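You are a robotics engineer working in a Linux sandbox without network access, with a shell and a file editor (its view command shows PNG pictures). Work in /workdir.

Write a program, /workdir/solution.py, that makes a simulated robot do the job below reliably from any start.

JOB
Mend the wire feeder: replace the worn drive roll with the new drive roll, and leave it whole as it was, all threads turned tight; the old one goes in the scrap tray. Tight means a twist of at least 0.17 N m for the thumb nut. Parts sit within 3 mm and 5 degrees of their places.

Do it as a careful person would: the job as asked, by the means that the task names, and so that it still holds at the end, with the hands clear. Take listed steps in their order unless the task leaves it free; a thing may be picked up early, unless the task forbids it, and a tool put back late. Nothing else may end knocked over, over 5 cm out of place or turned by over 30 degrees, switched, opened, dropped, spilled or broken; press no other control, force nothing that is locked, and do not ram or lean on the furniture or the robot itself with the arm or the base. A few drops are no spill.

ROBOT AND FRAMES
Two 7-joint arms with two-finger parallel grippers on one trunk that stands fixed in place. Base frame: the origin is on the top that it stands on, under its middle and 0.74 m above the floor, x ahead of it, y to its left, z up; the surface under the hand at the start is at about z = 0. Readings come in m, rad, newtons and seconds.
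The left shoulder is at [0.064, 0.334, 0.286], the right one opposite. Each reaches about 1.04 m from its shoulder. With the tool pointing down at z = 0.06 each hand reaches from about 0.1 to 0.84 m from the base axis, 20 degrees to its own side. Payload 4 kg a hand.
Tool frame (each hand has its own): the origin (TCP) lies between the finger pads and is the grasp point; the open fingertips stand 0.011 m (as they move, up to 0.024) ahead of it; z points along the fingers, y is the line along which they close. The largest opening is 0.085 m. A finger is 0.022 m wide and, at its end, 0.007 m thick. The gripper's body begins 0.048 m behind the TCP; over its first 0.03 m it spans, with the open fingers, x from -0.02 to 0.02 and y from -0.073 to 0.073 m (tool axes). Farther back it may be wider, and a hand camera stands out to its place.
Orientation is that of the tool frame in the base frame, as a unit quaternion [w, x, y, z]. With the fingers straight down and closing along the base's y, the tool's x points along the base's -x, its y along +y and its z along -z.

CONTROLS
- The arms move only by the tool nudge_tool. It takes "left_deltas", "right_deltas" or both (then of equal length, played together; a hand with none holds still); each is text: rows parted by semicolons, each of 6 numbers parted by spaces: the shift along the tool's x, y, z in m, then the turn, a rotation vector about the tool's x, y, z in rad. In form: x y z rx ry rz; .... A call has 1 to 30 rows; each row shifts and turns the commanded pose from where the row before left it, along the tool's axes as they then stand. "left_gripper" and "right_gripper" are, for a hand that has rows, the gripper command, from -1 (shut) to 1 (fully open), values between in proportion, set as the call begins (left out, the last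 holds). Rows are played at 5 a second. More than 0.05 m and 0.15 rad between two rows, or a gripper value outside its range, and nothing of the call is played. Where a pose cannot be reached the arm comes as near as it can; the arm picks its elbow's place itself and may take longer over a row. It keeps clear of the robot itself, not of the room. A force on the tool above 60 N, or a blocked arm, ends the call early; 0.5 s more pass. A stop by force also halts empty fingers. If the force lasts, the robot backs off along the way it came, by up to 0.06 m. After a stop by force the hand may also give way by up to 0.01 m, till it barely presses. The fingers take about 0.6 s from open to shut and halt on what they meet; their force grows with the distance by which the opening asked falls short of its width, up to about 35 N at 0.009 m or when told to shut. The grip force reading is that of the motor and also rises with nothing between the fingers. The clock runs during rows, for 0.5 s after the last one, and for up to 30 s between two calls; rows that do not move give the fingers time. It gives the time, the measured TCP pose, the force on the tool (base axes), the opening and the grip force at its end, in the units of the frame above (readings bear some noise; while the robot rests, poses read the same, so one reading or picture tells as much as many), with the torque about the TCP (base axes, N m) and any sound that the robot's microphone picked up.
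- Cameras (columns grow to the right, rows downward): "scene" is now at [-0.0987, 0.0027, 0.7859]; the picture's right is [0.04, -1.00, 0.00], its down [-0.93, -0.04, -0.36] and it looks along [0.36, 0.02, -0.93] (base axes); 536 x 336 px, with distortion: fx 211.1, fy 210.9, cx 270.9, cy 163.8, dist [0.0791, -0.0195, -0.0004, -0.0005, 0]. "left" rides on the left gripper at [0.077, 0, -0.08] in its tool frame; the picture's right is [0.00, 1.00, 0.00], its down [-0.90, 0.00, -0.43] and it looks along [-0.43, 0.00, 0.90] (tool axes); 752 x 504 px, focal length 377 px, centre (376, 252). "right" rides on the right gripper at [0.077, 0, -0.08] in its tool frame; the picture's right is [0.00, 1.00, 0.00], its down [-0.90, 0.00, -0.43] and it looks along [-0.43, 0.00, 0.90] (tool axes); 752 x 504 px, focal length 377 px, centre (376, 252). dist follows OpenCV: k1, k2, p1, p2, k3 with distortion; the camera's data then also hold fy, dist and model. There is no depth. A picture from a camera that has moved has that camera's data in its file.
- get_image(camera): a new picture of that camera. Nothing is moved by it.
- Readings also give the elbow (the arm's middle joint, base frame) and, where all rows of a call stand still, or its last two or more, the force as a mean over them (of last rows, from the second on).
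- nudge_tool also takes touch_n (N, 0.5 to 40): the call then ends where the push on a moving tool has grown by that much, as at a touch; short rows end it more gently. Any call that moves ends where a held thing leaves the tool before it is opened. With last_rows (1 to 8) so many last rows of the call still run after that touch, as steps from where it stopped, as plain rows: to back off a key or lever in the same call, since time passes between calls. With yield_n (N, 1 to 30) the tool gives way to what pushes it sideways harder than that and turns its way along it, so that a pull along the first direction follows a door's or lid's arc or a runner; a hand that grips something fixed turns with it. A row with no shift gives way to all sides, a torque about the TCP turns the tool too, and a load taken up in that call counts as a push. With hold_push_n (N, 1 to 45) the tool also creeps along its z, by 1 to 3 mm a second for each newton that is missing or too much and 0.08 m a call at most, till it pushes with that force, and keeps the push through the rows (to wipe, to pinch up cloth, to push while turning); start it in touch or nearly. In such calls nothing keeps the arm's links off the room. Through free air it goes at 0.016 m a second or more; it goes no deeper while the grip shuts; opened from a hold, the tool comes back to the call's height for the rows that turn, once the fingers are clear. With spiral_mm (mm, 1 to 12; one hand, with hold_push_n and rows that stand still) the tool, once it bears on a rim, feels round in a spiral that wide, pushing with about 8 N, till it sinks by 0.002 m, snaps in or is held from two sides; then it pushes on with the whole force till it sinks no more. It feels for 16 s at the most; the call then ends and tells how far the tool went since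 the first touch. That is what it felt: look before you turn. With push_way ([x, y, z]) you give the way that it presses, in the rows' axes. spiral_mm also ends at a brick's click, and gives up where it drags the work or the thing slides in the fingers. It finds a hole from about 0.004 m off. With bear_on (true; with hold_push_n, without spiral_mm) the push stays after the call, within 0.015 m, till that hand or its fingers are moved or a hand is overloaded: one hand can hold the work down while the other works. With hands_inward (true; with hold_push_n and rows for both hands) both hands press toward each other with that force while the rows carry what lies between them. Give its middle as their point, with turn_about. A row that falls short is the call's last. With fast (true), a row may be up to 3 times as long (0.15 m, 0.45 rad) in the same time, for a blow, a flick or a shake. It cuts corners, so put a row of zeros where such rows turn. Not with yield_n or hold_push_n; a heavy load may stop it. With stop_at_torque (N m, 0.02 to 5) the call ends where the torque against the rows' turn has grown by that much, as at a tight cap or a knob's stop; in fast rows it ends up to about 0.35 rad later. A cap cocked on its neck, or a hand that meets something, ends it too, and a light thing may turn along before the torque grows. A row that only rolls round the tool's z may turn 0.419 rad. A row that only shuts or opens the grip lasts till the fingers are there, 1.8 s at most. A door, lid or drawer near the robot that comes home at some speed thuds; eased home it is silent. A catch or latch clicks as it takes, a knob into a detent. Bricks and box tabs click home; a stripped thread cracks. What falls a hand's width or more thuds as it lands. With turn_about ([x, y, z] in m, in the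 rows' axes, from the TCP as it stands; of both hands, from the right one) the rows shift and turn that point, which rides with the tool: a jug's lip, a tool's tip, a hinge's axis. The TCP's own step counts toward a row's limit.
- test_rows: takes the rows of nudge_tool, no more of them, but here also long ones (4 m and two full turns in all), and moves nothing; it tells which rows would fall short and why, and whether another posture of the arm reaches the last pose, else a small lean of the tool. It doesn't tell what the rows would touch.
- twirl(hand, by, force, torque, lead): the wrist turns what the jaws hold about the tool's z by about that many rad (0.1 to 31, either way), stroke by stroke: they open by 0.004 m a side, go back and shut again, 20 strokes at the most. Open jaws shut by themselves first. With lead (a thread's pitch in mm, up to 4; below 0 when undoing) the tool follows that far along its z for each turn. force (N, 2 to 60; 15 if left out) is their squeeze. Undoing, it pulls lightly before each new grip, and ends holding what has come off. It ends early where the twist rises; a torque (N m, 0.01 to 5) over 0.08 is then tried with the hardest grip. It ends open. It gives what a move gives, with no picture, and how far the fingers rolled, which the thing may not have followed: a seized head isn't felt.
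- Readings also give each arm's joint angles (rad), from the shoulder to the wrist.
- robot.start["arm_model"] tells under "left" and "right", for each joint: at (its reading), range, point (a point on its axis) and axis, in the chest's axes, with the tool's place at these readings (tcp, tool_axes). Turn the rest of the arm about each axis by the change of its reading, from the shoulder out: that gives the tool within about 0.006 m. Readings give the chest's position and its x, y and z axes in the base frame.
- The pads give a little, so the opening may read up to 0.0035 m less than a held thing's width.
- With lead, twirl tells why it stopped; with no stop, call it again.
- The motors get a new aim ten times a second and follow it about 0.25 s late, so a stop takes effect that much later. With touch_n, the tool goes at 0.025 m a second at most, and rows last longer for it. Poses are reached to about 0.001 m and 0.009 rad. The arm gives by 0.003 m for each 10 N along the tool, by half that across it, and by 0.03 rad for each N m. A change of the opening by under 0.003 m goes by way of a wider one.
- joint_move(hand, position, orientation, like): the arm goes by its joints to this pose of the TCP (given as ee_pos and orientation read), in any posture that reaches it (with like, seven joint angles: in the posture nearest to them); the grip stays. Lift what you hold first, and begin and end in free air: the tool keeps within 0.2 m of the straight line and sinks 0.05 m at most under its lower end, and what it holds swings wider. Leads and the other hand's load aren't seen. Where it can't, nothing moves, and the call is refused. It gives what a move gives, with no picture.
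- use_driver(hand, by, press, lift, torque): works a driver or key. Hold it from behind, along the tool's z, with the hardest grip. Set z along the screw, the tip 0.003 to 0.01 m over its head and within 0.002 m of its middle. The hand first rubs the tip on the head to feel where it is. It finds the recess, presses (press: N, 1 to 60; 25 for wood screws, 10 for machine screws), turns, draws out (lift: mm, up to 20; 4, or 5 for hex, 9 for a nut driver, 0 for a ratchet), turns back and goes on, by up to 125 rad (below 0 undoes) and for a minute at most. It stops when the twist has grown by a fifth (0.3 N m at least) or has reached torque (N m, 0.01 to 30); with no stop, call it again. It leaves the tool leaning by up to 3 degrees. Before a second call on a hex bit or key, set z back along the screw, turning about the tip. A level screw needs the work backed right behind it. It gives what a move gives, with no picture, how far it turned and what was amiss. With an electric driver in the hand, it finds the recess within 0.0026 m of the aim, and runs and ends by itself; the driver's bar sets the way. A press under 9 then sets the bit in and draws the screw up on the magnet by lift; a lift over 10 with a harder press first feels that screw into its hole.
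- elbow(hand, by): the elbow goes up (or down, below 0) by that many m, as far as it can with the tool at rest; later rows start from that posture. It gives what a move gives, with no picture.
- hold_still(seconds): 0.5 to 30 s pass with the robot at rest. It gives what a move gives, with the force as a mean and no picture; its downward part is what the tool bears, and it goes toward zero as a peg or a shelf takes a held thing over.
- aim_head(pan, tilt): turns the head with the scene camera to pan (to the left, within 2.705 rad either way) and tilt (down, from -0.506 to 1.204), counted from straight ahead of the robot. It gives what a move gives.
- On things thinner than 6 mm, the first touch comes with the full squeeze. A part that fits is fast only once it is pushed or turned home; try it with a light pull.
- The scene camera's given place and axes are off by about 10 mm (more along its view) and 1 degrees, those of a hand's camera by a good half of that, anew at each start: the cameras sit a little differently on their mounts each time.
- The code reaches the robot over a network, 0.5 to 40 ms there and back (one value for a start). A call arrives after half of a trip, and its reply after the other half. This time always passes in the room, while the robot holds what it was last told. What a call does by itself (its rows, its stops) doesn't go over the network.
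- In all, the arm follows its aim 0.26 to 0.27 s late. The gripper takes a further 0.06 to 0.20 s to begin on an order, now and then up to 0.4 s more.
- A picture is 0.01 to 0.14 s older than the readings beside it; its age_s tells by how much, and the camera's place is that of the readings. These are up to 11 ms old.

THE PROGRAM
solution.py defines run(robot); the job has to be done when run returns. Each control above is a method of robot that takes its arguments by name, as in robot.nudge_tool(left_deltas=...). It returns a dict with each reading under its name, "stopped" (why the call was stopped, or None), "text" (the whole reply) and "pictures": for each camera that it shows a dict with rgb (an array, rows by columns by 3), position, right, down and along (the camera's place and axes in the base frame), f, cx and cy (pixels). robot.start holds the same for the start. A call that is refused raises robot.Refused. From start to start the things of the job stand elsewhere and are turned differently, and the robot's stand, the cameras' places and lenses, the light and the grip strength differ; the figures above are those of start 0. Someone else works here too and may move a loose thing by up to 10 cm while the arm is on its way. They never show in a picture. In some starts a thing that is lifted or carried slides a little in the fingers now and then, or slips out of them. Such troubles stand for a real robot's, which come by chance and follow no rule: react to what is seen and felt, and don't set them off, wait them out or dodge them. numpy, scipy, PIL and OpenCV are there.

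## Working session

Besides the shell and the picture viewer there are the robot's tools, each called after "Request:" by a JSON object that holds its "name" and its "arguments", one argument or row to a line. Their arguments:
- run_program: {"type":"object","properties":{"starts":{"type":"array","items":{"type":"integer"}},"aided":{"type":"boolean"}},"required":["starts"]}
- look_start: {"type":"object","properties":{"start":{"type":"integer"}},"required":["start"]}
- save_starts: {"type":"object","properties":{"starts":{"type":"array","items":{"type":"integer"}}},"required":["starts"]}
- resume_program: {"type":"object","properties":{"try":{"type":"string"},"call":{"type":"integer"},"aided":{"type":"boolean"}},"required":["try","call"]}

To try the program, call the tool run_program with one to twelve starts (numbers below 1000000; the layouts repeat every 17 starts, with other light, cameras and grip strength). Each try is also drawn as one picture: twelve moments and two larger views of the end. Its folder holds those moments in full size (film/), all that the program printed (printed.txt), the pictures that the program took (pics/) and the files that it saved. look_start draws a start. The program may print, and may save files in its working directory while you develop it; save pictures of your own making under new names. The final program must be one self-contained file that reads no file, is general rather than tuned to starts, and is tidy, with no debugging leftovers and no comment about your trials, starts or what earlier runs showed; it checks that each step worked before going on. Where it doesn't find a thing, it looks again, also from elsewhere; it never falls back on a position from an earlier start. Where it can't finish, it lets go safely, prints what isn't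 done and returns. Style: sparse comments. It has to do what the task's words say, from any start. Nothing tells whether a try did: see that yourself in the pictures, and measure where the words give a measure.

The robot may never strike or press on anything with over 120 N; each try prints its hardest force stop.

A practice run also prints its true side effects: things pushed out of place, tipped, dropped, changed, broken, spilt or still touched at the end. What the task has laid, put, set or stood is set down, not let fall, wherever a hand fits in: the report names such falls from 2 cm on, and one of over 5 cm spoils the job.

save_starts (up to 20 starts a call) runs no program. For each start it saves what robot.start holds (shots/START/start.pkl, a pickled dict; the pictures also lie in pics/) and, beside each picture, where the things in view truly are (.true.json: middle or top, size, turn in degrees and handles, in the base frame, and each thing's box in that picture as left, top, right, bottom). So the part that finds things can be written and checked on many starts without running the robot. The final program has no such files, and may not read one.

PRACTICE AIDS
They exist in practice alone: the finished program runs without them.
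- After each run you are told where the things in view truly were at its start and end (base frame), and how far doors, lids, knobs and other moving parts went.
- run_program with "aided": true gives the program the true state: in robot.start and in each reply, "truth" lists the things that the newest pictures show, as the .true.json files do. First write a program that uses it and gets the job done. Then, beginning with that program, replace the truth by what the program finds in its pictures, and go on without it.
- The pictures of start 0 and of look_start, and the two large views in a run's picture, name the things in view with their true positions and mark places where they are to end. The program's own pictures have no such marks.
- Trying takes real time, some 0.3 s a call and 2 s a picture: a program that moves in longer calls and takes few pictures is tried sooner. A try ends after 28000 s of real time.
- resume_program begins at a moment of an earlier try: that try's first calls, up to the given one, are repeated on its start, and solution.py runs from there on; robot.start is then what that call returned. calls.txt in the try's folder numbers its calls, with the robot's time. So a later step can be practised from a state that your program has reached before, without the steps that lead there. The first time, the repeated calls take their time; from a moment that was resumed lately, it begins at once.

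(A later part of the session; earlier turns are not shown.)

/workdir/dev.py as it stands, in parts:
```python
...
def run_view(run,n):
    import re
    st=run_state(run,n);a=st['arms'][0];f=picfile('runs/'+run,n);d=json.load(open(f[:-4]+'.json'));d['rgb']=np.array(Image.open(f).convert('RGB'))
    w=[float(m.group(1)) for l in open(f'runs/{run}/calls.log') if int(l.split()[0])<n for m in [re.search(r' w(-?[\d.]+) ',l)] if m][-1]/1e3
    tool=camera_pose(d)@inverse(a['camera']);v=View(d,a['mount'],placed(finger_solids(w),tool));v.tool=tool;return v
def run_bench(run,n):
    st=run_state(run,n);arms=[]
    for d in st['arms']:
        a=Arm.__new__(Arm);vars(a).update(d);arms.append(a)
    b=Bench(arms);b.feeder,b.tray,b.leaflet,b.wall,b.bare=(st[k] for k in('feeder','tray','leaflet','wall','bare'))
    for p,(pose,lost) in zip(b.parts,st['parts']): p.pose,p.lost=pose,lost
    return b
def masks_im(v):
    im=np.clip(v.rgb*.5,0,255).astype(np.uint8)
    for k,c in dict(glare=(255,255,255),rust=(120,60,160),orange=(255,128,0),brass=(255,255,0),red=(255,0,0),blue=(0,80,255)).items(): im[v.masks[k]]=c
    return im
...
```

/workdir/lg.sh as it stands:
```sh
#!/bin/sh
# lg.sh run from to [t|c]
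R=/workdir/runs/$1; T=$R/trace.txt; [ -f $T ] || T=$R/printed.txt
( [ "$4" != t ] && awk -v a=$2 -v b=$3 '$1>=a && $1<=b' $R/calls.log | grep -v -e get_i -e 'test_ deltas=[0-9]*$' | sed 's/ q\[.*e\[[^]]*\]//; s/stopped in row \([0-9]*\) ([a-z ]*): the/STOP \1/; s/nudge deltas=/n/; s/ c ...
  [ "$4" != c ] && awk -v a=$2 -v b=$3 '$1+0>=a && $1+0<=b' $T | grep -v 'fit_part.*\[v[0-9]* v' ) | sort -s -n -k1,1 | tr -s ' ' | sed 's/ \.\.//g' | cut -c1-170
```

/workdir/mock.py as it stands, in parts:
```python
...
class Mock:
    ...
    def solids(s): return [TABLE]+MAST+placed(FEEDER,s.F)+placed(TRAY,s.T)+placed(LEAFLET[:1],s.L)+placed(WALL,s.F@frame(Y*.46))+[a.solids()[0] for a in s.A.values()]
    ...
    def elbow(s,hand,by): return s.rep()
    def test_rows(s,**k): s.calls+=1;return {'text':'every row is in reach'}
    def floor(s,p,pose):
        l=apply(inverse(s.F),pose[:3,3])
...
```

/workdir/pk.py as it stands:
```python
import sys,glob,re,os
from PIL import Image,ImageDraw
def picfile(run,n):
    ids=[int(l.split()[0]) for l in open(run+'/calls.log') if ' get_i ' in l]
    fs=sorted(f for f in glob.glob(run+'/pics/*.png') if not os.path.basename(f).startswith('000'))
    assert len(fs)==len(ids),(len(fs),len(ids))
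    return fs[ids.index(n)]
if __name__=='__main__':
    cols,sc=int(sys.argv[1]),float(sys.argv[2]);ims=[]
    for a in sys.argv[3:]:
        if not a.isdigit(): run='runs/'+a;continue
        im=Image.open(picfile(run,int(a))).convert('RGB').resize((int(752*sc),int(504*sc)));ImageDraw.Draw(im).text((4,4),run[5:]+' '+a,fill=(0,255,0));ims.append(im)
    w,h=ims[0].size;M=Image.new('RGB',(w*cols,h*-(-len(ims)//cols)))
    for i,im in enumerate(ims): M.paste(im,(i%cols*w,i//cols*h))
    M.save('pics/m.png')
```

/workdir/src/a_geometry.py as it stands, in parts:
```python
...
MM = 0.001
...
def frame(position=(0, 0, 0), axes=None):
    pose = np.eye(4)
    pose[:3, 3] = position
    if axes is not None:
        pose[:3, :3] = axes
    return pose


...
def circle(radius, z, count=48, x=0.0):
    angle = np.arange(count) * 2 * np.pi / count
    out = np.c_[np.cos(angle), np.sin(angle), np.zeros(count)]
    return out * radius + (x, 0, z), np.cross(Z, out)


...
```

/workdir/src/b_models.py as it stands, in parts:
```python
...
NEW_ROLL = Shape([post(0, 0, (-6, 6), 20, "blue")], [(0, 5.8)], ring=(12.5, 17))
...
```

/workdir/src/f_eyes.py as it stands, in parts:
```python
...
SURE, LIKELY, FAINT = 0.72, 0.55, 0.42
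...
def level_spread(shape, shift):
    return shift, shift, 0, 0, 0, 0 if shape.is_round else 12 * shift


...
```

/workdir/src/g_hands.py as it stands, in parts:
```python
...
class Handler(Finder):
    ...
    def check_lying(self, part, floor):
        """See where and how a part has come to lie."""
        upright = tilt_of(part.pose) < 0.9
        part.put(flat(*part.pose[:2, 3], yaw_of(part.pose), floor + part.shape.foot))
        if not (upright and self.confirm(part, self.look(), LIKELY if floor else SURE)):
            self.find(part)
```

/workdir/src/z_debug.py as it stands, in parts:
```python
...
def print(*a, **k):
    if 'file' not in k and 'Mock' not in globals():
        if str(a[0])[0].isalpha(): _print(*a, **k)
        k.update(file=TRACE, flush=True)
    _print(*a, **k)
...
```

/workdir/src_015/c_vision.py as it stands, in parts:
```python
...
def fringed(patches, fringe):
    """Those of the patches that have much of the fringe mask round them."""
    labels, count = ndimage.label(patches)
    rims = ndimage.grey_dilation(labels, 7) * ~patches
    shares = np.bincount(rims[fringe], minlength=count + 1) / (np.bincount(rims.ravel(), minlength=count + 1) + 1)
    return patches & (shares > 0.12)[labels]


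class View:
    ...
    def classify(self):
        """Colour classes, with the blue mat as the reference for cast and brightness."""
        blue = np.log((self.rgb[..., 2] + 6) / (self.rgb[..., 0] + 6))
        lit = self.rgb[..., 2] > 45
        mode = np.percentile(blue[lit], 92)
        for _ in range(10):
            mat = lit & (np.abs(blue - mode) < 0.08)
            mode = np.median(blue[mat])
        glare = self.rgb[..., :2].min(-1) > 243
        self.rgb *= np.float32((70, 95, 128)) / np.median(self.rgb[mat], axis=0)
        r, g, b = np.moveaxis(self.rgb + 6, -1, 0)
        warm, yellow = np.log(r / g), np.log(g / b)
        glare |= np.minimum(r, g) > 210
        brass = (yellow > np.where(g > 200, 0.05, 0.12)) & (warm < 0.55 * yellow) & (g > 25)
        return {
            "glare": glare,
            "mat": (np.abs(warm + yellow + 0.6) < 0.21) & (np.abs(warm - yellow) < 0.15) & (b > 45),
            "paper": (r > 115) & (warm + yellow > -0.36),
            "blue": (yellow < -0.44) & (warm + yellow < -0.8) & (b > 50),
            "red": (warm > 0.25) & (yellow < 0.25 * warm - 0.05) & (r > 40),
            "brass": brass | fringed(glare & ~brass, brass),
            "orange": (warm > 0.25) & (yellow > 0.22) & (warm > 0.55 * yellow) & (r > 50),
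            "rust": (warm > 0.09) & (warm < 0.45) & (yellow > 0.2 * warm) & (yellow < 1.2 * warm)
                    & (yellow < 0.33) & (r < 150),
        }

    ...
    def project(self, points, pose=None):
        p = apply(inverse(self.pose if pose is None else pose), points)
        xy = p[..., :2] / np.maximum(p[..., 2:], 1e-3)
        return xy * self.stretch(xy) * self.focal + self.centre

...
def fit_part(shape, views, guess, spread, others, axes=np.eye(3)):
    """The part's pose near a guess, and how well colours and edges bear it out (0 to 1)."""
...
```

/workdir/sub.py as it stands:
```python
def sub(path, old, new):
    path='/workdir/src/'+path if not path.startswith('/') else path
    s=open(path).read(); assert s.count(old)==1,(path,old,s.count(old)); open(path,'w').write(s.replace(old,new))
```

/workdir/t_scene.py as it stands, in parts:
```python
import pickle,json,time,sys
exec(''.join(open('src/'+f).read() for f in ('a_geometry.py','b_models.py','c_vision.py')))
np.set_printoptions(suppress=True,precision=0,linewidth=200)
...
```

```bash
cd /workdir && head -50 runs/016_start37/calls.log | grep -v -e get_i -e 'test_ deltas=[0-9]*$' | sed 's/ F\[.* w[0-9.]* / /; s/left hand out of reach, approached as far as the arm can/OOR/' | cut -c1-200; python3 - <<'E'
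import pickle,numpy as np
np.set_printoptions(suppress=True,precision=1,linewidth=200)
for n in range(37):
    s=pickle.load(open(f'/workdir/shots/{n}/start.pkl','rb'))
    print(n,*[np.array(s[h+'_joint angles']) for h in('left','right')],*[np.round(np.array(s[h+'_ee_pos'])*100).astype(int) for h in('left','right')])
np.set_printoptions(precision=3)
for h in('left','right'): print({k:np.array(v).tolist() for k,v in s['arm_model'][h].items()})
E
```

```text
1 1.1 aim_h pan=0.36 tilt=1.09 p[421.3 343.9 322.5] q[ 2.1 -0.7 1.3 1.7 0.7 1.6 2.4] e[0.2 0.57 0.61]
4 10.5 nudge deltas=30 p[ 129.1 -465.1 441.1] q[-0.3 -0.5 0.6 1.7 0. 1.8 1. ] e[-0.12 -0.28 0.66]
5 13.7 nudge deltas=13 p[-120.9 -640.6 360.1] q[-0.1 -0.5 1.4 1.6 0.5 1.6 1.4] e[-0.15 -0.33 0.65]
6 16.4 elbow hand=left by=0.0953 p[421.2 344.1 322.5] q[ 2.2 -0.2 2.1 1.7 0.2 1.3 3. ] e[0.12 0.38 0.7 ]
8 22.0 nudge deltas=24 gripper=1 p[423.8 99.4 251.2] q[ 3.1 -0.9 1.8 1.3 0.7 1.8 -0.7] e[0.39 0.34 0.55]
10 23.2 elbow hand=left by=0.0932 p[423.8 99.4 251.3] q[ 3.1 -0.9 1.8 1.3 0.7 1.8 -0.7] e[0.39 0.34 0.55] | OOR: row 1
11 24.0 elbow hand=left by=0.0937 p[423.8 99.4 251.2] q[ 3.1 -0.9 1.8 1.3 0.7 1.8 -0.7] e[0.39 0.34 0.55] | OOR: row 1
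12 24.9 elbow hand=left by=0.0937 p[423.8 99.4 251.2] q[ 3.1 -0.9 1.8 1.3 0.7 1.8 -0.7] e[0.39 0.34 0.55] | OOR: row 1
14 29.3 nudge deltas=19 p[323.4 169.4 159.6] q[ 2.8 -0.3 2.2 2.2 0.4 0.8 -2.4] e[0.19 0.35 0.69]
16 30.6 elbow hand=left by=0.02 p[323.5 169.3 159.8] q[ 3. -0.3 2.3 2.2 0.3 0.8 -2.3] e[0.17 0.33 0.69]
18 33.8 nudge deltas=13 p[360.2 204.5 159.5] q[ 2.6 -0.5 1.9 2.1 0.6 0.9 -1.3] e[0.24 0.42 0.65]
20 35.8 elbow hand=left by=0.0387 p[360. 204.5 159.6] q[ 3. -0.3 2.5 2.1 0.2 0.8 -0.9] e[0.18 0.33 0.69]
22 39.8 nudge deltas=17 p[288.3 133.7 159.7] q[ 2.8 -0.5 1.8 2.2 0.6 0.9 0. ] e[0.25 0.38 0.66]
24 41.4 elbow hand=left by=0.0392 p[288.4 133.7 159.7] q[ 3. -0.3 2.1 2.2 0.4 0.8 0.3] e[0.19 0.34 0.69]
25 42.5 elbow hand=left by=0.02 p[288.4 133.6 159.8] q[ 3. -0.3 2.2 2.2 0.3 0.8 0.4] e[0.17 0.33 0.69]
27 45.7 nudge deltas=13 p[324.1 169. 159.9] q[ 2.7 -0.5 1.8 2.2 0.7 0.9 1.3] e[0.25 0.41 0.65]
29 49.9 elbow hand=left by=0.0464 p[324.2 168.7 160. ] q[ 2.8 -0.3 2.2 2.2 0.4 0.8 1.6] e[0.19 0.36 0.69]
30 51.0 elbow hand=left by=0.02 p[324.2 168.9 160. ] q[ 3. -0.3 2.3 2.2 0.3 0.8 1.7] e[0.17 0.34 0.69]
32 54.1 nudge deltas=12 gripper=1 p[461.9 58.7 207.7] q[ 3.1 -0.8 2. 1.5 0.7 1.3 0.4] e[0.34 0.34 0.6 ]
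34 55.2 elbow hand=left by=0.0589 p[461.9 58.6 207.7] q[ 3.1 -0.8 2. 1.5 0.7 1.3 0.4] e[0.34 0.34 0.6 ] | OOR: row 1
35 56.0 elbow hand=left by=0.0589 p[461.9 58.6 207.7] q[ 3.1 -0.8 2. 1.5 0.7 1.3 0.4] e[0.34 0.34 0.6 ] | OOR: row 1
36 56.9 elbow hand=left by=0.0589 p[461.9 58.7 207.7] q[ 3.1 -0.8 2. 1.5 0.7 1.3 0.4] e[0.34 0.34 0.6 ] | OOR: row 1
38 59.0 nudge deltas=8 gripper=1 p[450.2 104.1 108.4] q[ 3. -0.8 2.1 1.8 0.9 1. 0.3] e[0.36 0.36 0.57]
40 60.8 elbow hand=left by=0.0658 p[450.3 103.9 108.6] q[ 3. -0.8 2.2 1.8 0.7 1. 0.4] e[0.35 0.34 0.59] | OOR: row 1
41 61.7 elbow hand=left by=0.0462 p[450.3 103.9 108.3] q[ 3.1 -0.7 2.3 1.8 0.7 0.9 0.5] e[0.34 0.34 0.6 ] | OOR: row 1
42 62.5 elbow hand=left by=0.0404 p[450.2 104. 108.4] q[ 3.1 -0.7 2.3 1.8 0.7 0.9 0.5] e[0.34 0.34 0.6 ] | OOR: row 1
44 67.1 nudge deltas=20 gripper=1 p[448.6 97.7 108.2] q[ 3.1 -0.8 2.2 1.8 0.7 1. -1.7] e[0.35 0.34 0.59]
46 73.9 elbow hand=left by=0.0451 p[448.6 97.7 108.2] q[ 3.1 -0.8 2.2 1.8 0.7 1. -1.7] e[0.35 0.34 0.59] | OOR: row 1
47 74.7 elbow hand=left by=0.0451 p[448.6 97.7 108.2] q[ 3.1 -0.8 2.2 1.8 0.7 1. -1.7] e[0.35 0.34 0.59] | OOR: row 1
48 75.6 elbow hand=left by=0.0451 p[448.6 97.7 108.2] q[ 3.1 -0.8 2.2 1.8 0.7 1. -1.7] e[0.35 0.34 0.59] | OOR: row 1
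50 78.8 nudge deltas=10 gripper=-0.0894 p[292.2 123.8 152.5] q[ 2.9 -0.5 1.9 2.2 0.6 0.9 -1.5] e[0.25 0.36 0.66]
0 [ 0.8  0.7  0.1  0.7 -0.   1.8  2.4] [-0.   0.2  0.6  1.6 -0.1  1.4 -2.5] [45 -7 38] [ 40 -51  33]
1 [ 0.4  0.2 -0.3  1.5  0.1  1.4  2.4] [ 2.1 -0.5  1.2  1.7  0.5  1.7  2.3] [37  7 32] [ 37 -27  37]
2 [ 0.7  0.8  0.   0.6 -0.   1.7  2.5] [-0.1  0.1  0.5  1.5 -0.1  1.5 -2.5] [54 -7 30] [ 39 -51  37]
3 [ 0.2  0.1  0.5  1.5 -0.1  1.5 -2.8] [ 0.8  0.4  0.   1.2 -0.   1.6  2.3] [42 41 37] [38  2 38]
4 [ 0.1  0.2  0.5  1.4 -0.1  1.5 -2.7] [ 0.8  0.4  0.   1.4 -0.   1.4  2.3] [43 46 38] [38  2 30]
5 [ 0.5  0.7 -0.2  0.9  0.1  1.6  2.5] [-0.3  0.5  0.5  1.4 -0.2  1.3 -2.3] [54  3 33] [ 46 -60  28]
6 [ 0.2  0.2  0.6  1.5 -0.1  1.4 -2.8] [ 0.9  0.4  0.1  1.3 -0.   1.4  2.3] [44 41 35] [38  3 31]
7 [ 0.7  0.6 -0.   0.8  0.   1.8  2.4] [ 0.1  0.3  0.8  1.5 -0.2  1.4 -2.4] [46 -4 38] [ 42 -52  34]
8 [ 0.3  0.4 -0.4  1.3  0.2  1.5  2.4] [ 0.5  0.3  1.1  1.5 -0.3  1.5 -2.5] [45  8 35] [ 43 -46  35]
9 [ 0.7  0.5  0.1  0.9 -0.   1.7  2.5] [ 0.4  0.2  1.   1.6 -0.2  1.4 -2.5] [46 -1 37] [ 42 -46  32]
10 [ 0.8  0.9  0.2  0.5 -0.1  1.7  2.5] [-0.5  0.4  0.2  1.5 -0.1  1.3 -2.4] [54 -9 30] [ 42 -62  28]
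11 [0.7 0.8 0.  0.6 0.  1.7 2.5] [ 0.1  0.2  0.7  1.5 -0.1  1.5 -2.6] [54 -6 30] [ 41 -48  36]
12 [ 0.   0.3  0.6  1.6 -0.2  1.3 -2.5] [ 0.9  0.4  0.   1.3 -0.   1.5  2.3] [43 50 29] [38  2 34]
13 [ 0.6  0.2 -0.2  1.5  0.   1.5  2.4] [ 0.3  0.5  1.   1.4 -0.4  1.5 -2.5] [37  7 35] [ 51 -46  31]
14 [ 0.8  0.5  0.2  0.9 -0.1  1.7  2.5] [ 0.2  0.2  0.7  1.6 -0.1  1.4 -2.6] [46 -1 38] [ 40 -48  35]
15 [ 0.4  0.4 -0.3  1.1  0.1  1.6  2.5] [ 0.6  0.5  1.1  1.6 -0.4  1.3 -2.6] [45  7 38] [ 48 -39  28]
16 [ 0.7  0.5 -0.   0.9  0.   1.7  2.4] [-0.1  0.5  0.7  1.3 -0.3  1.4 -2.4] [46 -2 37] [ 51 -55  29]
17 [ 0.8  0.6  0.1  0.9 -0.   1.7  2.4] [ 0.5  0.3  1.1  1.7 -0.3  1.3 -2.5] [46 -3 37] [ 42 -46  30]
18 [ 0.6  0.5 -0.1  1.1  0.1  1.6  2.5] [ 0.4  0.4  1.1  1.4 -0.4  1.5 -2.5] [46  2 36] [ 48 -44  33]
19 [ 0.6  0.8 -0.1  0.8  0.1  1.6  2.5] [ 0.6  0.3  1.2  1.6 -0.2  1.5 -2.5] [54 -3 30] [ 42 -44  36]
20 [ 0.4  0.4  1.   1.5 -0.3  1.4 -2.6] [ 0.8  0.3 -0.   1.3  0.   1.6  2.4] [47 44 33] [38 -2 38]
21 [ 0.3  0.2  0.7  1.6 -0.1  1.4 -2.8] [ 0.8  0.4  0.   1.4 -0.   1.4  2.3] [43 42 35] [38  2 29]
22 [ 0.8  0.6  0.   0.8 -0.   1.8  2.4] [-0.2  0.3  0.5  1.5 -0.2  1.3 -2.4] [46 -5 38] [ 43 -55  29]
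23 [ 0.6  0.3  1.1  1.7 -0.3  1.3 -2.5] [ 0.8  0.4  0.   1.3 -0.   1.4  2.3] [42 44 29] [38  1 33]
24 [ 0.7  0.7 -0.4  0.6  0.2  1.8  2.2] [-0.4  0.3  0.3  1.4 -0.1  1.5 -2.4] [45 -8 38] [ 39 -59  34]
25 [ 0.3  0.4 -0.4  1.4  0.1  1.4  2.5] [ 0.5  0.4  1.1  1.7 -0.3  1.3 -2.5] [45  8 31] [ 43 -45  28]
26 [ 0.7  0.8  0.1  0.7 -0.   1.6  2.5] [ 0.4  0.2  0.9  1.6 -0.1  1.4 -2.6] [54 -5 29] [ 41 -46  33]
27 [ 0.7  0.6 -0.   0.8  0.   1.7  2.4] [ 0.2  0.3  0.8  1.5 -0.2  1.4 -2.5] [46 -5 37] [ 42 -51  33]
28 [ 0.7  0.5  0.   0.9 -0.   1.7  2.5] [ 0.2  0.5  0.9  1.5 -0.4  1.3 -2.5] [46  0 38] [ 50 -48  27]
29 [-0.5  0.3  0.2  1.5 -0.1  1.4 -2.4] [ 0.9  0.5  0.   1.2 -0.   1.4  2.2] [39 59 33] [37  7 31]
30 [ 0.6  0.5 -0.1  1.   0.1  1.7  2.5] [ 0.9  0.5  1.4  1.6 -0.5  1.4 -2.5] [46  3 38] [ 47 -34  28]
31 [ 0.8  0.6  0.1  0.8 -0.   1.7  2.4] [-0.5  0.5  0.4  1.4 -0.2  1.4 -2.2] [46 -3 38] [ 42 -65  29]
32 [ 0.3  0.6 -0.5  1.1  0.3  1.5  2.5] [-0.9  0.7 -1.6  1.7  0.7  1.5  2.4] [54  8 29] [ 44 -32  29]
33 [ 0.7  0.6 -0.   0.8  0.   1.7  2.4] [-0.1  0.5  0.6  1.4 -0.3  1.3 -2.4] [46 -3 38] [ 49 -54  28]
34 [ 0.8  0.6  0.1  0.8 -0.   1.8  2.4] [-0.3  0.4  0.5  1.5 -0.2  1.3 -2.4] [46 -5 38] [ 45 -58  28]
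35 [ 0.2  0.4 -0.5  1.4  0.2  1.4  2.4] [ 0.3  0.4  1.   1.4 -0.3  1.5 -2.5] [45  9 30] [ 47 -47  36]
36 [ 0.7  0.8 -0.   0.6  0.   1.7  2.5] [ 0.2  0.2  0.7  1.7 -0.1  1.3 -2.5] [54 -6 31] [ 40 -48  29]
{'at': [0.67579, 0.81315, -0.00401, 0.62396, 0.00297, 1.70449, 2.46388], 'range': [[-3.05433, 3.05433], [-2.19911, 2.19911], [-3.05433, 3.05433], [0.03491, 2.53073], [-3.05433, 3.05433], [-2.04204, 2.04204], [-3.05433, 3.05433]], 'point': [[0.06, 0.33, -0.1283], [0.0634, 0.3342, 0.0], [0.1866, 0.2436, 0.1446], [0.3019, 0.143, 0.2892], [0.4587, 0.0084, 0.317], [0.5404, -0.0576, 0.3311], [0.5403, -0.0577, 0.1636]], 'axis': [[0.0, 0.0, -1.0], [0.6255, 0.7802, 0.0], [0.5668, -0.4544, 0.6872], [0.6277, 0.7785, -0.0029], [0.7718, -0.6218, 0.1333], [0.6273, 0.7787, 0.0], [0.0, 0.0, -1.0]], 'slides': [False, False, False, False, False, False, False], 'tcp': [0.5403, -0.0577, 0.0216], 'tool_axes': [[-1.0, 0.0004, 0.0], [0.0004, 1.0, 0.0], [0.0, 0.0, -1.0]]}
{'at': [0.18134, 0.20089, 0.74595, 1.7394, -0.14294, 1.25611, -2.54277], 'range': [[-3.05433, 3.05433], [-2.19911, 2.19911], [-3.05433, 3.05433], [0.03491, 2.53073], [-3.05433, 3.05433], [-2.04204, 2.04204], [-3.05433, 3.05433]], 'point': [[0.06, -0.33, -0.1283], [0.061, -0.3353, 0.0], [0.1034, -0.334, 0.2062], [0.1481, -0.321, 0.4115], [0.3151, -0.4274, 0.3462], [0.3984, -0.4841, 0.3135], [0.3986, -0.484, 0.146]], 'axis': [[0.0, 0.0, 1.0], [-0.1803, 0.9836, 0.0], [-0.1963, -0.036, -0.9799], [0.5217, 0.8423, -0.1355], [-0.7855, 0.5362, 0.309], [0.5637, 0.826, 0.0], [-0.0004, 0.0003, 1.0]], 'slides': [False, False, False, False, False, False, False], 'tcp': [0.3986, -0.484, 0.004], 'tool_axes': [[-1.0, 0.0002, -0.0004], [0.0002, 1.0, -0.0003], [0.0004, -0.0003, -1.0]]}
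```

```bash
cd /workdir && ./lg.sh 016_start40 129 150; ./lg.sh 016_start48 199 236 t | grep -v -e clues -e look_at; python3 pk.py 3 0.6 016_start40 136 217 220 016_start48 201 213 223
```

```text
129 330 fit_part brass25 [v129] <549.8 480.3 11.1 y0.0 t0.0> -> [<549.4 480.9 11.1 y0.0 t0.0> 0.917] 
129 330 take bridge
131 335.9 n20 gripper=-0.0588 p[331.4 161.9 142.5] F[-0.34, -0.08, 0.14] M0.02 w40.1
131 336 hover_over bridge [] -> [<0.0 0.0 20.1 y180.0 t180.0> 0.026 0.04] 
132 336 fit_part red26 [v132] <331.6 163.2 71.5 y-135.0 t0.0> -> [<331.7 163.4 71.5 y-135.0 t0.0> 0.924] 
132 336 stayed bridge 0.72 0.006 -> True 
133 337.6 n4 p[331.9 162.6 113.3] F[0.33, 0.14, -0.45] M0.01 w40.1
134 339.3 n6 touch_n=4 p[332.1 164.7 92.6] F[-0.5, 0.1, -0.5] M0.01 w40.1
135 340.6 n2 gripper=-1 p[332.5 164.3 92.9] F[0.68, -0.75, 0.31] M0.0 w26.1
136 343.6 n12 touch_n=5 p[331.9 164.1 127.2] F[0.5, -0.2, -1.0] M0.0 w26.1
137 344 fit_part red26 [v137] <331.0 163.1 105.8 y-135.0 t0.0> -> [<330.4 163.4 104.9 y-135.0 t0.0> 0.963] 
137 344 check_hold -> True <-1.6 -0.7 22.3 y-179.9 t179.7>
137 344 take bridge -> True 
137 344 park 
139 346.9 n29 p[332.1 164.8 319.8] F[0.2, 1.1, -0.4] M-0.03 w0.1 STOP 7 held thing left the tool; the commanded p
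139 347 park !! Slipped('a part slipped out of the fingers')
139 347 find bridge
141 349.7 n7 gripper=1 p[348.1 177.6 248.2] F[0.35, 0.18, -0.52] M0.0 w84.8
142 350 look_at (331 164 86) 0.26 [] bridge -> v142 
142 350 clues bridge v142 -> [(430 138 12) (362 79 51)] 
142 350 examine bridge (430 138 12)
144 352.5 n9 gripper=1 p[443.2 145. 155.1] F[0.17, -0.08, -0.22] M-0.04 w84.8
145 352 look_at (430 138 12) 0.241 [] bridge -> v145 
145 352 clues bridge v145 -> [(434 140 19)] 
145 352 fit_part red26 [v145] <428.6 136.8 5.0 y37.5 t0.0> -> [<420.5 130.4 5.0 y38.6 t0.0> 0.927] 
145 352 fit_part red26 [v145] <428.6 136.8 5.0 y45.0 t0.0> -> [<420.5 130.4 5.0 y38.6 t0.0> 0.926] 
147 359.0 n24 gripper=1 p[427.2 127.1 162.9] F[0.14, 0.05, 0.07] M0.01 w84.8
148 359 look_at (434 140 19) 0.241 [v145] bridge -> v148 
148 359 clues bridge v148 -> [(412 122 15)] 
148 359 examine bridge (430 138 12) -> True 
148 359 take collar
150 366.4 n9 gripper=-0.162 p[332.1 163.9 128.3] F[-0.06, 0.12, -0.04] M0.01 w36.0
150 366 hover_over collar [] -> [<0.0 0.0 19.2 y-90.0 t180.0> 0.0216 0.0356] 
200 438 hover_over new roll [] -> [<0.0 0.0 17.9 y-10.0 t180.0> 0.04 0.054] 
201 438 fit_part blue40 [v201] <248.8 -43.9 6.0 y0.0 t0.0> -> [<246.1 -43.3 6.0 y0.0 t0.0> 0] 
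201 438 stayed new roll 0.72 0.006 -> False 
201 438 find new roll
204 441 examine new roll (316 -10 11)
207 444 fit_part blue40 [v207] <313.3 -9.6 6.0 y0.0 t0.0> -> [<314.8 -9.4 6.0 y0.0 t0.0> 0.919] 
207 444 fit_part blue40 [v207] <313.3 -9.6 6.0 y30.0 t0.0> -> [<314.8 -9.4 6.0 y30.0 t0.0> 0.919] 
207 444 examine new roll (316 -10 11) -> True 
209 449 hover_over new roll [<251.0 -44.4 74.9 y-10.3 t179.8>] -> [<0.0 0.0 17.9 y-40.0 t180.0> 0.04 0.054] 
210 449 fit_part blue40 [v210] <314.8 -9.4 6.0 y0.0 t0.0> -> [<314.7 -9.3 6.0 y0.0 t0.0> 0.691] 
210 449 stayed new roll 0.42 0.006 -> True 
213 452 fit_part blue40 [v213] <314.7 -9.3 6.0 y0.0 t0.0> -> [<314.7 -9.2 6.0 y0.0 t0.0> 0.244] 
213 452 stayed new roll 0.357 0.004 -> False 
214 454 find new roll
217 457 examine new roll (316 -11 13)
220 460 fit_part blue40 [v220] <313.6 -9.1 6.0 y0.0 t0.0> -> [<314.7 -9.1 6.0 y0.0 t0.0> 0.89] 
220 460 fit_part blue40 [v220] <313.6 -9.1 6.0 y30.0 t0.0> -> [<314.7 -9.1 6.0 y30.0 t0.0> 0.89] 
220 460 examine new roll (316 -11 13) -> True 
222 465 hover_over new roll [<251.0 -44.4 74.9 y-10.3 t179.8> <314.7 -9.5 73.8 y-39.9 t179.9>] -> [<0.0 0.0 17.9 y-70.0 t180.0> 0.04 0.054] 
223 465 fit_part blue40 [v223] <314.7 -9.1 6.0 y0.0 t0.0> -> [<314.7 -9.1 6.0 y0.0 t0.0> 0] 
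223 465 stayed new roll 0.42 0.006 -> False 
223 465 find new roll
229 471 examine new roll (316 -9 13)
232 474 fit_part blue40 [v232] <313.8 -9.2 6.0 y0.0 t0.0> -> [<314.8 -9.1 6.0 y0.0 t0.0> 0.878] 
232 474 fit_part blue40 [v232] <313.8 -9.2 6.0 y30.0 t0.0> -> [<314.8 -9.1 6.0 y30.0 t0.0> 0.878] 
232 474 examine new roll (316 -9 13) -> True 
234 480 hover_over new roll [<251.0 -44.4 74.9 y-10.3 t179.8> <314.7 -9.5 73.8 y-39.9 t179.9> <315.1 -9.1 73.6 y-70.0 t179.9>] -> [<0.0 0.0 17.9 y-100.0 t180.0> 0.04 0.05
235 480 fit_part blue40 [v235] <314.8 -9.1 6.0 y0.0 t0.0> -> [<314.8 -9.4 6.0 y0.0 t0.0> 0.716] 
235 480 stayed new roll 0.42 0.006 -> True Traceback (most recent call last):
  File "/workdir/pk.py", line 12, in <module>
    im=Image.open(picfile(run,int(a))).convert('RGB').resize((int(752*sc),int(504*sc)));ImageDraw.Draw(im).text((4,4),run[5:]+' '+a,fill=(0,255,0));ims.append(im)
                  ~~~~~~~^^^^^^^^^^^^
  File "/workdir/pk.py", line 7, in picfile
    return fs[ids.index(n)]
              ~~~~~~~~~^^^
ValueError: 136 is not in list
```

View /workdir/pics/m.png

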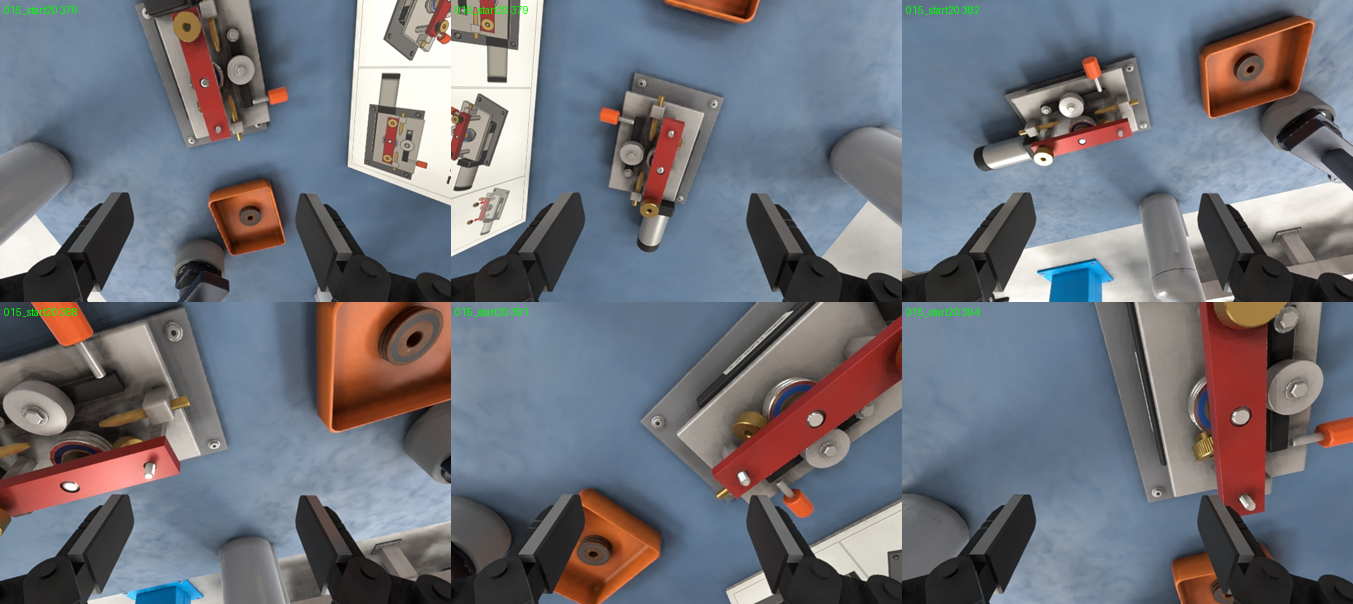

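```bash
cd /workdir && python3 pk.py 3 0.7 016_start40 142 145 148 016_start48 210 213 223
```

```text
(no output)
```

View /workdir/pics/m.png

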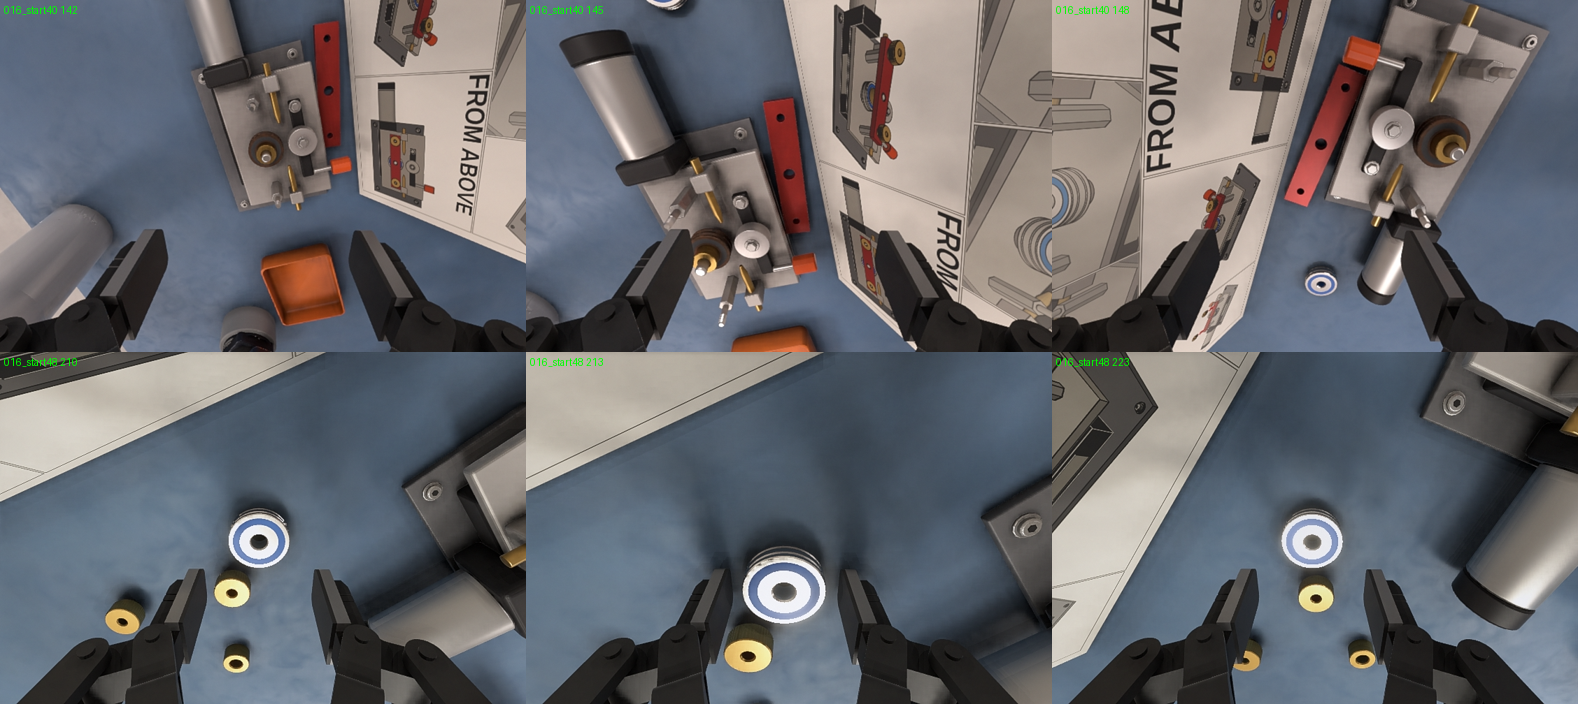

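```bash
cd /workdir && cat > t2.py <<'E'
from dev import *
import re
for R in sorted(glob.glob('runs/01[56]*')):
    L=[l for l in open(R+'/calls.log') if ' q[' in l]
    q=np.array([re.search(r' q\[([^]]*)\]',l).group(1).split() for l in L[8:]],float)
    print(R[5:],'q1',q[:,0].min(),q[:,0].max(),'q2',q[:,1].min(),'q3',q[:,2].min(),q[:,2].max(),'q7',q[:,6].min(),q[:,6].max())
for run,n,p in (('016_start48',210,(314.7,-9.3)),('016_start48',213,(314.7,-9.3)),('016_start48',223,(314.7,-9.3)),('016_start48',207,(314.7,-9.3))):
    v=run_view(run,n)
    for r in (14.7,9,30):
        px=np.rint(v.project(circle(r*MM,.012)[0]+np.r_[p,0]*MM)).astype(int);c=v.rgb[px[:,1],px[:,0]]+6
        print(n,r,np.median(c,0),'warm',np.percentile(np.log(c[:,0]/c[:,1]),(10,90)),'yel',np.percentile(np.log(c[:,1]/c[:,2]),(10,90)),v.masks['glare'][px[:,1],px[:,0]].mean())
E
python3 t2.py; cat m1.log | grep -v Trying | cut -c1-200 | tail -18
```

```text
015_start20 q1 -0.3 1.6 q2 0.1 q3 -0.8 0.9 q7 -1.9 1.7
015_start21 q1 -0.2 1.2 q2 0.2 q3 -0.8 0.5 q7 -1.9 1.6
015_start22 q1 0.6 1.7 q2 0.1 q3 -0.9 0.9 q7 -1.9 2.0
015_start23 q1 0.1 1.8 q2 0.1 q3 -0.6 1.1 q7 -1.8 1.8
015_start24 q1 0.9 1.7 q2 0.3 q3 -0.8 0.8 q7 -1.9 2.0
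015_start25 q1 0.0 1.9 q2 -0.1 q3 -0.9 1.0 q7 -1.9 3.0
015_start26 q1 -0.2 1.6 q2 0.0 q3 -0.9 0.5 q7 -2.0 1.8
015_start27 q1 0.7 1.6 q2 0.2 q3 -0.9 0.6 q7 -1.9 1.8
016_start20 q1 -0.3 1.2 q2 0.2 q3 -0.8 0.5 q7 -1.9 1.7
016_start24 q1 0.8 1.6 q2 0.2 q3 -0.8 0.7 q7 -1.9 2.0
016_start37 q1 2.1 3.1 q2 -1.3 q3 1.3 2.9 q7 -2.9 1.7
016_start40 q1 -0.3 1.2 q2 0.0 q3 -1.0 0.5 q7 -2.0 1.6
016_start41 q1 0.8 1.6 q2 0.2 q3 -0.9 0.5 q7 -1.9 1.8
016_start45 q1 -0.5 1.5 q2 0.2 q3 -1.0 1.1 q7 -1.8 2.1
016_start46 q1 -0.4 1.1 q2 0.2 q3 -0.8 0.9 q7 -1.8 1.8
016_start47 q1 0.6 1.6 q2 0.1 q3 -0.9 0.9 q7 -1.9 2.0
016_start48 q1 0.0 1.7 q2 0.2 q3 -0.7 0.8 q7 -1.9 2.4
016_start49 q1 0.7 1.7 q2 0.0 q3 -0.7 0.6 q7 -1.9 1.8
016_start50 q1 0.8 1.6 q2 0.2 q3 -0.7 0.6 q7 -1.9 1.9
016_start51 q1 0.1 1.6 q2 0.2 q3 -0.7 0.7 q7 -1.9 1.8
210 14.7 [ 83.59 121.69 196.46] warm [-0.43 -0.32] yel [-0.53 -0.44] 0.0
210 9 [192.41 222.38 263.44] warm [-0.15 -0.13] yel [-0.17 -0.13] 0.0
210 30 [ 75.39  97.67 127.86] warm [-0.29 -0.17] yel [-0.28 -0.18] 0.0
213 14.7 [108.17 142.38 207.14] warm [-0.31 -0.2 ] yel [-0.45 -0.31] 0.0
213 9 [227.62 261.98 309.08] warm [-0.14 -0.14] yel [-0.17 -0.16] 1.0
213 30 [49.04 59.08 71.19] warm [-0.26 -0.09] yel [-0.26 -0.05] 0.0
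223 14.7 [119.86 152.29 221.51] warm [-0.26 -0.23] yel [-0.39 -0.36] 0.0
223 9 [195.81 225.74 267.84] warm [-0.15 -0.14] yel [-0.17 -0.17] 0.0
223 30 [ 78.5  103.24 133.84] warm [-0.28 -0.16] yel [-0.28 -0.17] 0.0
207 14.7 [ 45.24  87.46 168.02] warm [-0.67 -0.58] yel [-0.67 -0.62] 0.0
207 9 [101.67 111.85 122.44] warm [-0.1  -0.08] yel [-0.11 -0.09] 0.0
207 30 [ 63.37  84.01 110.96] warm [-0.3  -0.24] yel [-0.29 -0.25] 0.0
The feeder is mended.
0 OK sim 999 cpu 159 calls 467 pics 112 room 16 ['slip red26 tilt 1.6', 'slip brass21 tilt 0.0', 'slip rust40 tilt 0.0', 'movedtray', 'slip rust40 tilt 1.6', 'slip rust40 tilt 3.1', 'moved3', 'HIT -4.
The feeder is mended.
1 OK sim 818 cpu 73 calls 360 pics 73 room 12 ['slip brass21 tilt 0.0', 'slip blue40 tilt 0.0', 'moved1', 'slip brass24 tilt 1.6', 'slip brass24 tilt 0.0']
Stopped: the first thumb nut did not get to its place. Not done: fit the first thumb nut.
2 FAIL sim 989 cpu 213 calls 497 pics 122 room 11 ['slip brass24 tilt 3.1', 'slip brass21 tilt 0.0', 'moved5', 'HIT -1.2 at 506', 'HIT -1.2 at 506', 'HIT -1.2 at 506', 'HIT -1.3 at 506', 'HIT -1.3 at 
The feeder is mended.
3 OK sim 1045 cpu 200 calls 486 pics 111 room -2 ['slip brass24 tilt 3.1', 'slip rust40 tilt 0.0', 'slip rust40 tilt 0.0', 'slip rust40 tilt 0.0', 'HIT -1.6 at 416', 'HIT -1.6 at 416', 'HIT -2.0 at 41
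Stopped: the hand cannot get at the collar. Not done: fit the collar; fit the bridge; fit the second thumb nut; fit the first thumb nut.
4 FAIL sim 492 cpu 63 calls 219 pics 52 room 6 ['slip brass21 tilt 1.6', 'HIT -2.8 at 346', 'movedtray', 'moved3', 'moved0', 'slip brass21 tilt 1.6']
Stopped: the hand cannot get at the worn roll. Not done: lay the worn roll in the scrap tray; fit the new roll; fit the collar; fit the bridge; fit the second thumb nut; fit the first thumb nut.
5 FAIL sim 445 cpu 78 calls 202 pics 49 room -2 ['slip brass24 tilt 1.6', 'slip brass24 tilt 3.1', 'slip rust40 tilt 0.0', 'HIT -1.7 at 353', 'HIT -1.8 at 354', 'HIT -1.9 at 354', 'movedtray', 'slip r
The feeder is mended.
6 OK sim 765 cpu 65 calls 322 pics 60 room 15 ['movedtray', 'moved3', 'moved1']
Stopped: the hand cannot get at the bridge. Not done: fit the bridge; fit the second thumb nut; fit the first thumb nut.
7 FAIL sim 625 cpu 130 calls 295 pics 82 room 8 ['moved0', 'slip red26 tilt 3.1', 'slip rust40 tilt 0.0', 'moved5', 'moved3', 'moved1', 'slip red26 tilt 3.1', 'slip red26 tilt 0.0']
Stopped: the bridge could not be gripped. Not done: fit the bridge; fit the second thumb nut; fit the first thumb nut.
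8 FAIL sim 928 cpu 165 calls 507 pics 143 room 7 ['slip brass24 tilt 0.0', 'slip brass24 tilt 0.0', 'slip red26 tilt 3.1', 'slip brass21 tilt 0.0', 'slip blue40 tilt 3.1', 'moved0', 'slip blue40 tilt 
```

```bash
cd /workdir && pkill -f mock.py; cat > e.py <<'E'
from sub import sub
sub('c_vision.py','''        return {
            "glare": glare,''','''        blue = (yellow < -0.44) & (warm + yellow < -0.8) & (b > 50)
        return {
            "glare": glare,''')
sub('c_vision.py','''            "blue": (yellow < -0.44) & (warm + yellow < -0.8) & (b > 50),''','''            "blue": blue | fringed((yellow < -0.27) & (b > 175) & ~blue, r > 155),''')
sub('c_vision.py','''        blue = np.log((self.rgb[..., 2] + 6) / (self.rgb[..., 0] + 6))
        lit = self.rgb[..., 2] > 45
        mode = np.percentile(blue[lit], 92)
        for _ in range(10):
            mat = lit & (np.abs(blue - mode) < 0.08)
            mode = np.median(blue[mat])''','''        cool = np.log((self.rgb[..., 2] + 6) / (self.rgb[..., 0] + 6))
        lit = self.rgb[..., 2] > 45
        mode = np.percentile(cool[lit], 92)
        for _ in range(10):
            mat = lit & (np.abs(cool - mode) < 0.08)
            mode = np.median(cool[mat])''')
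sub('c_vision.py','''    shares = np.bincount(rims[fringe], minlength=count + 1) / (np.bincount(rims.ravel(), minlength=count + 1) + 1)
    return patches & (shares > 0.12)[labels]''','''    fringe_sizes = np.bincount(rims[fringe], minlength=count + 1)
    rim_sizes = np.bincount(rims.ravel(), minlength=count + 1)
    return patches & (fringe_sizes > 0.12 * (rim_sizes + 1))[labels]''')
sub('g_hands.py','LIKELY if floor else SURE','FAINT if floor else LIKELY')
E
python3 e.py; cat > t2.py <<'E'
from dev import *
ims=[]
for run,n,p in (('016_start48',210,(314.7,-9.3)),('016_start48',213,(314.7,-9.3)),('016_start48',223,(314.7,-9.3)),('016_start41',192,(148,-43))):
    v=run_view(run,n);b=run_bench(run,n)
    print(fit_part(NEW_ROLL,[v],frame(np.r_[p,6]*MM),level_spread(NEW_ROLL,4*MM),b.solids(b.new_roll))[1])
    ims.append(masks_im(v))
for run,n in (('016_start45',194),('016_start49',196)): ims.append(masks_im(run_view(run,n)))
Image.fromarray(np.vstack([np.hstack(ims[:3]),np.hstack(ims[3:])])).resize((1500,670)).save('pics/m.png')
E
python3 t2.py
```

```text
0.9700928802951526
0.8753346443589417
0.9503465617392003
0.9258082045874425
```

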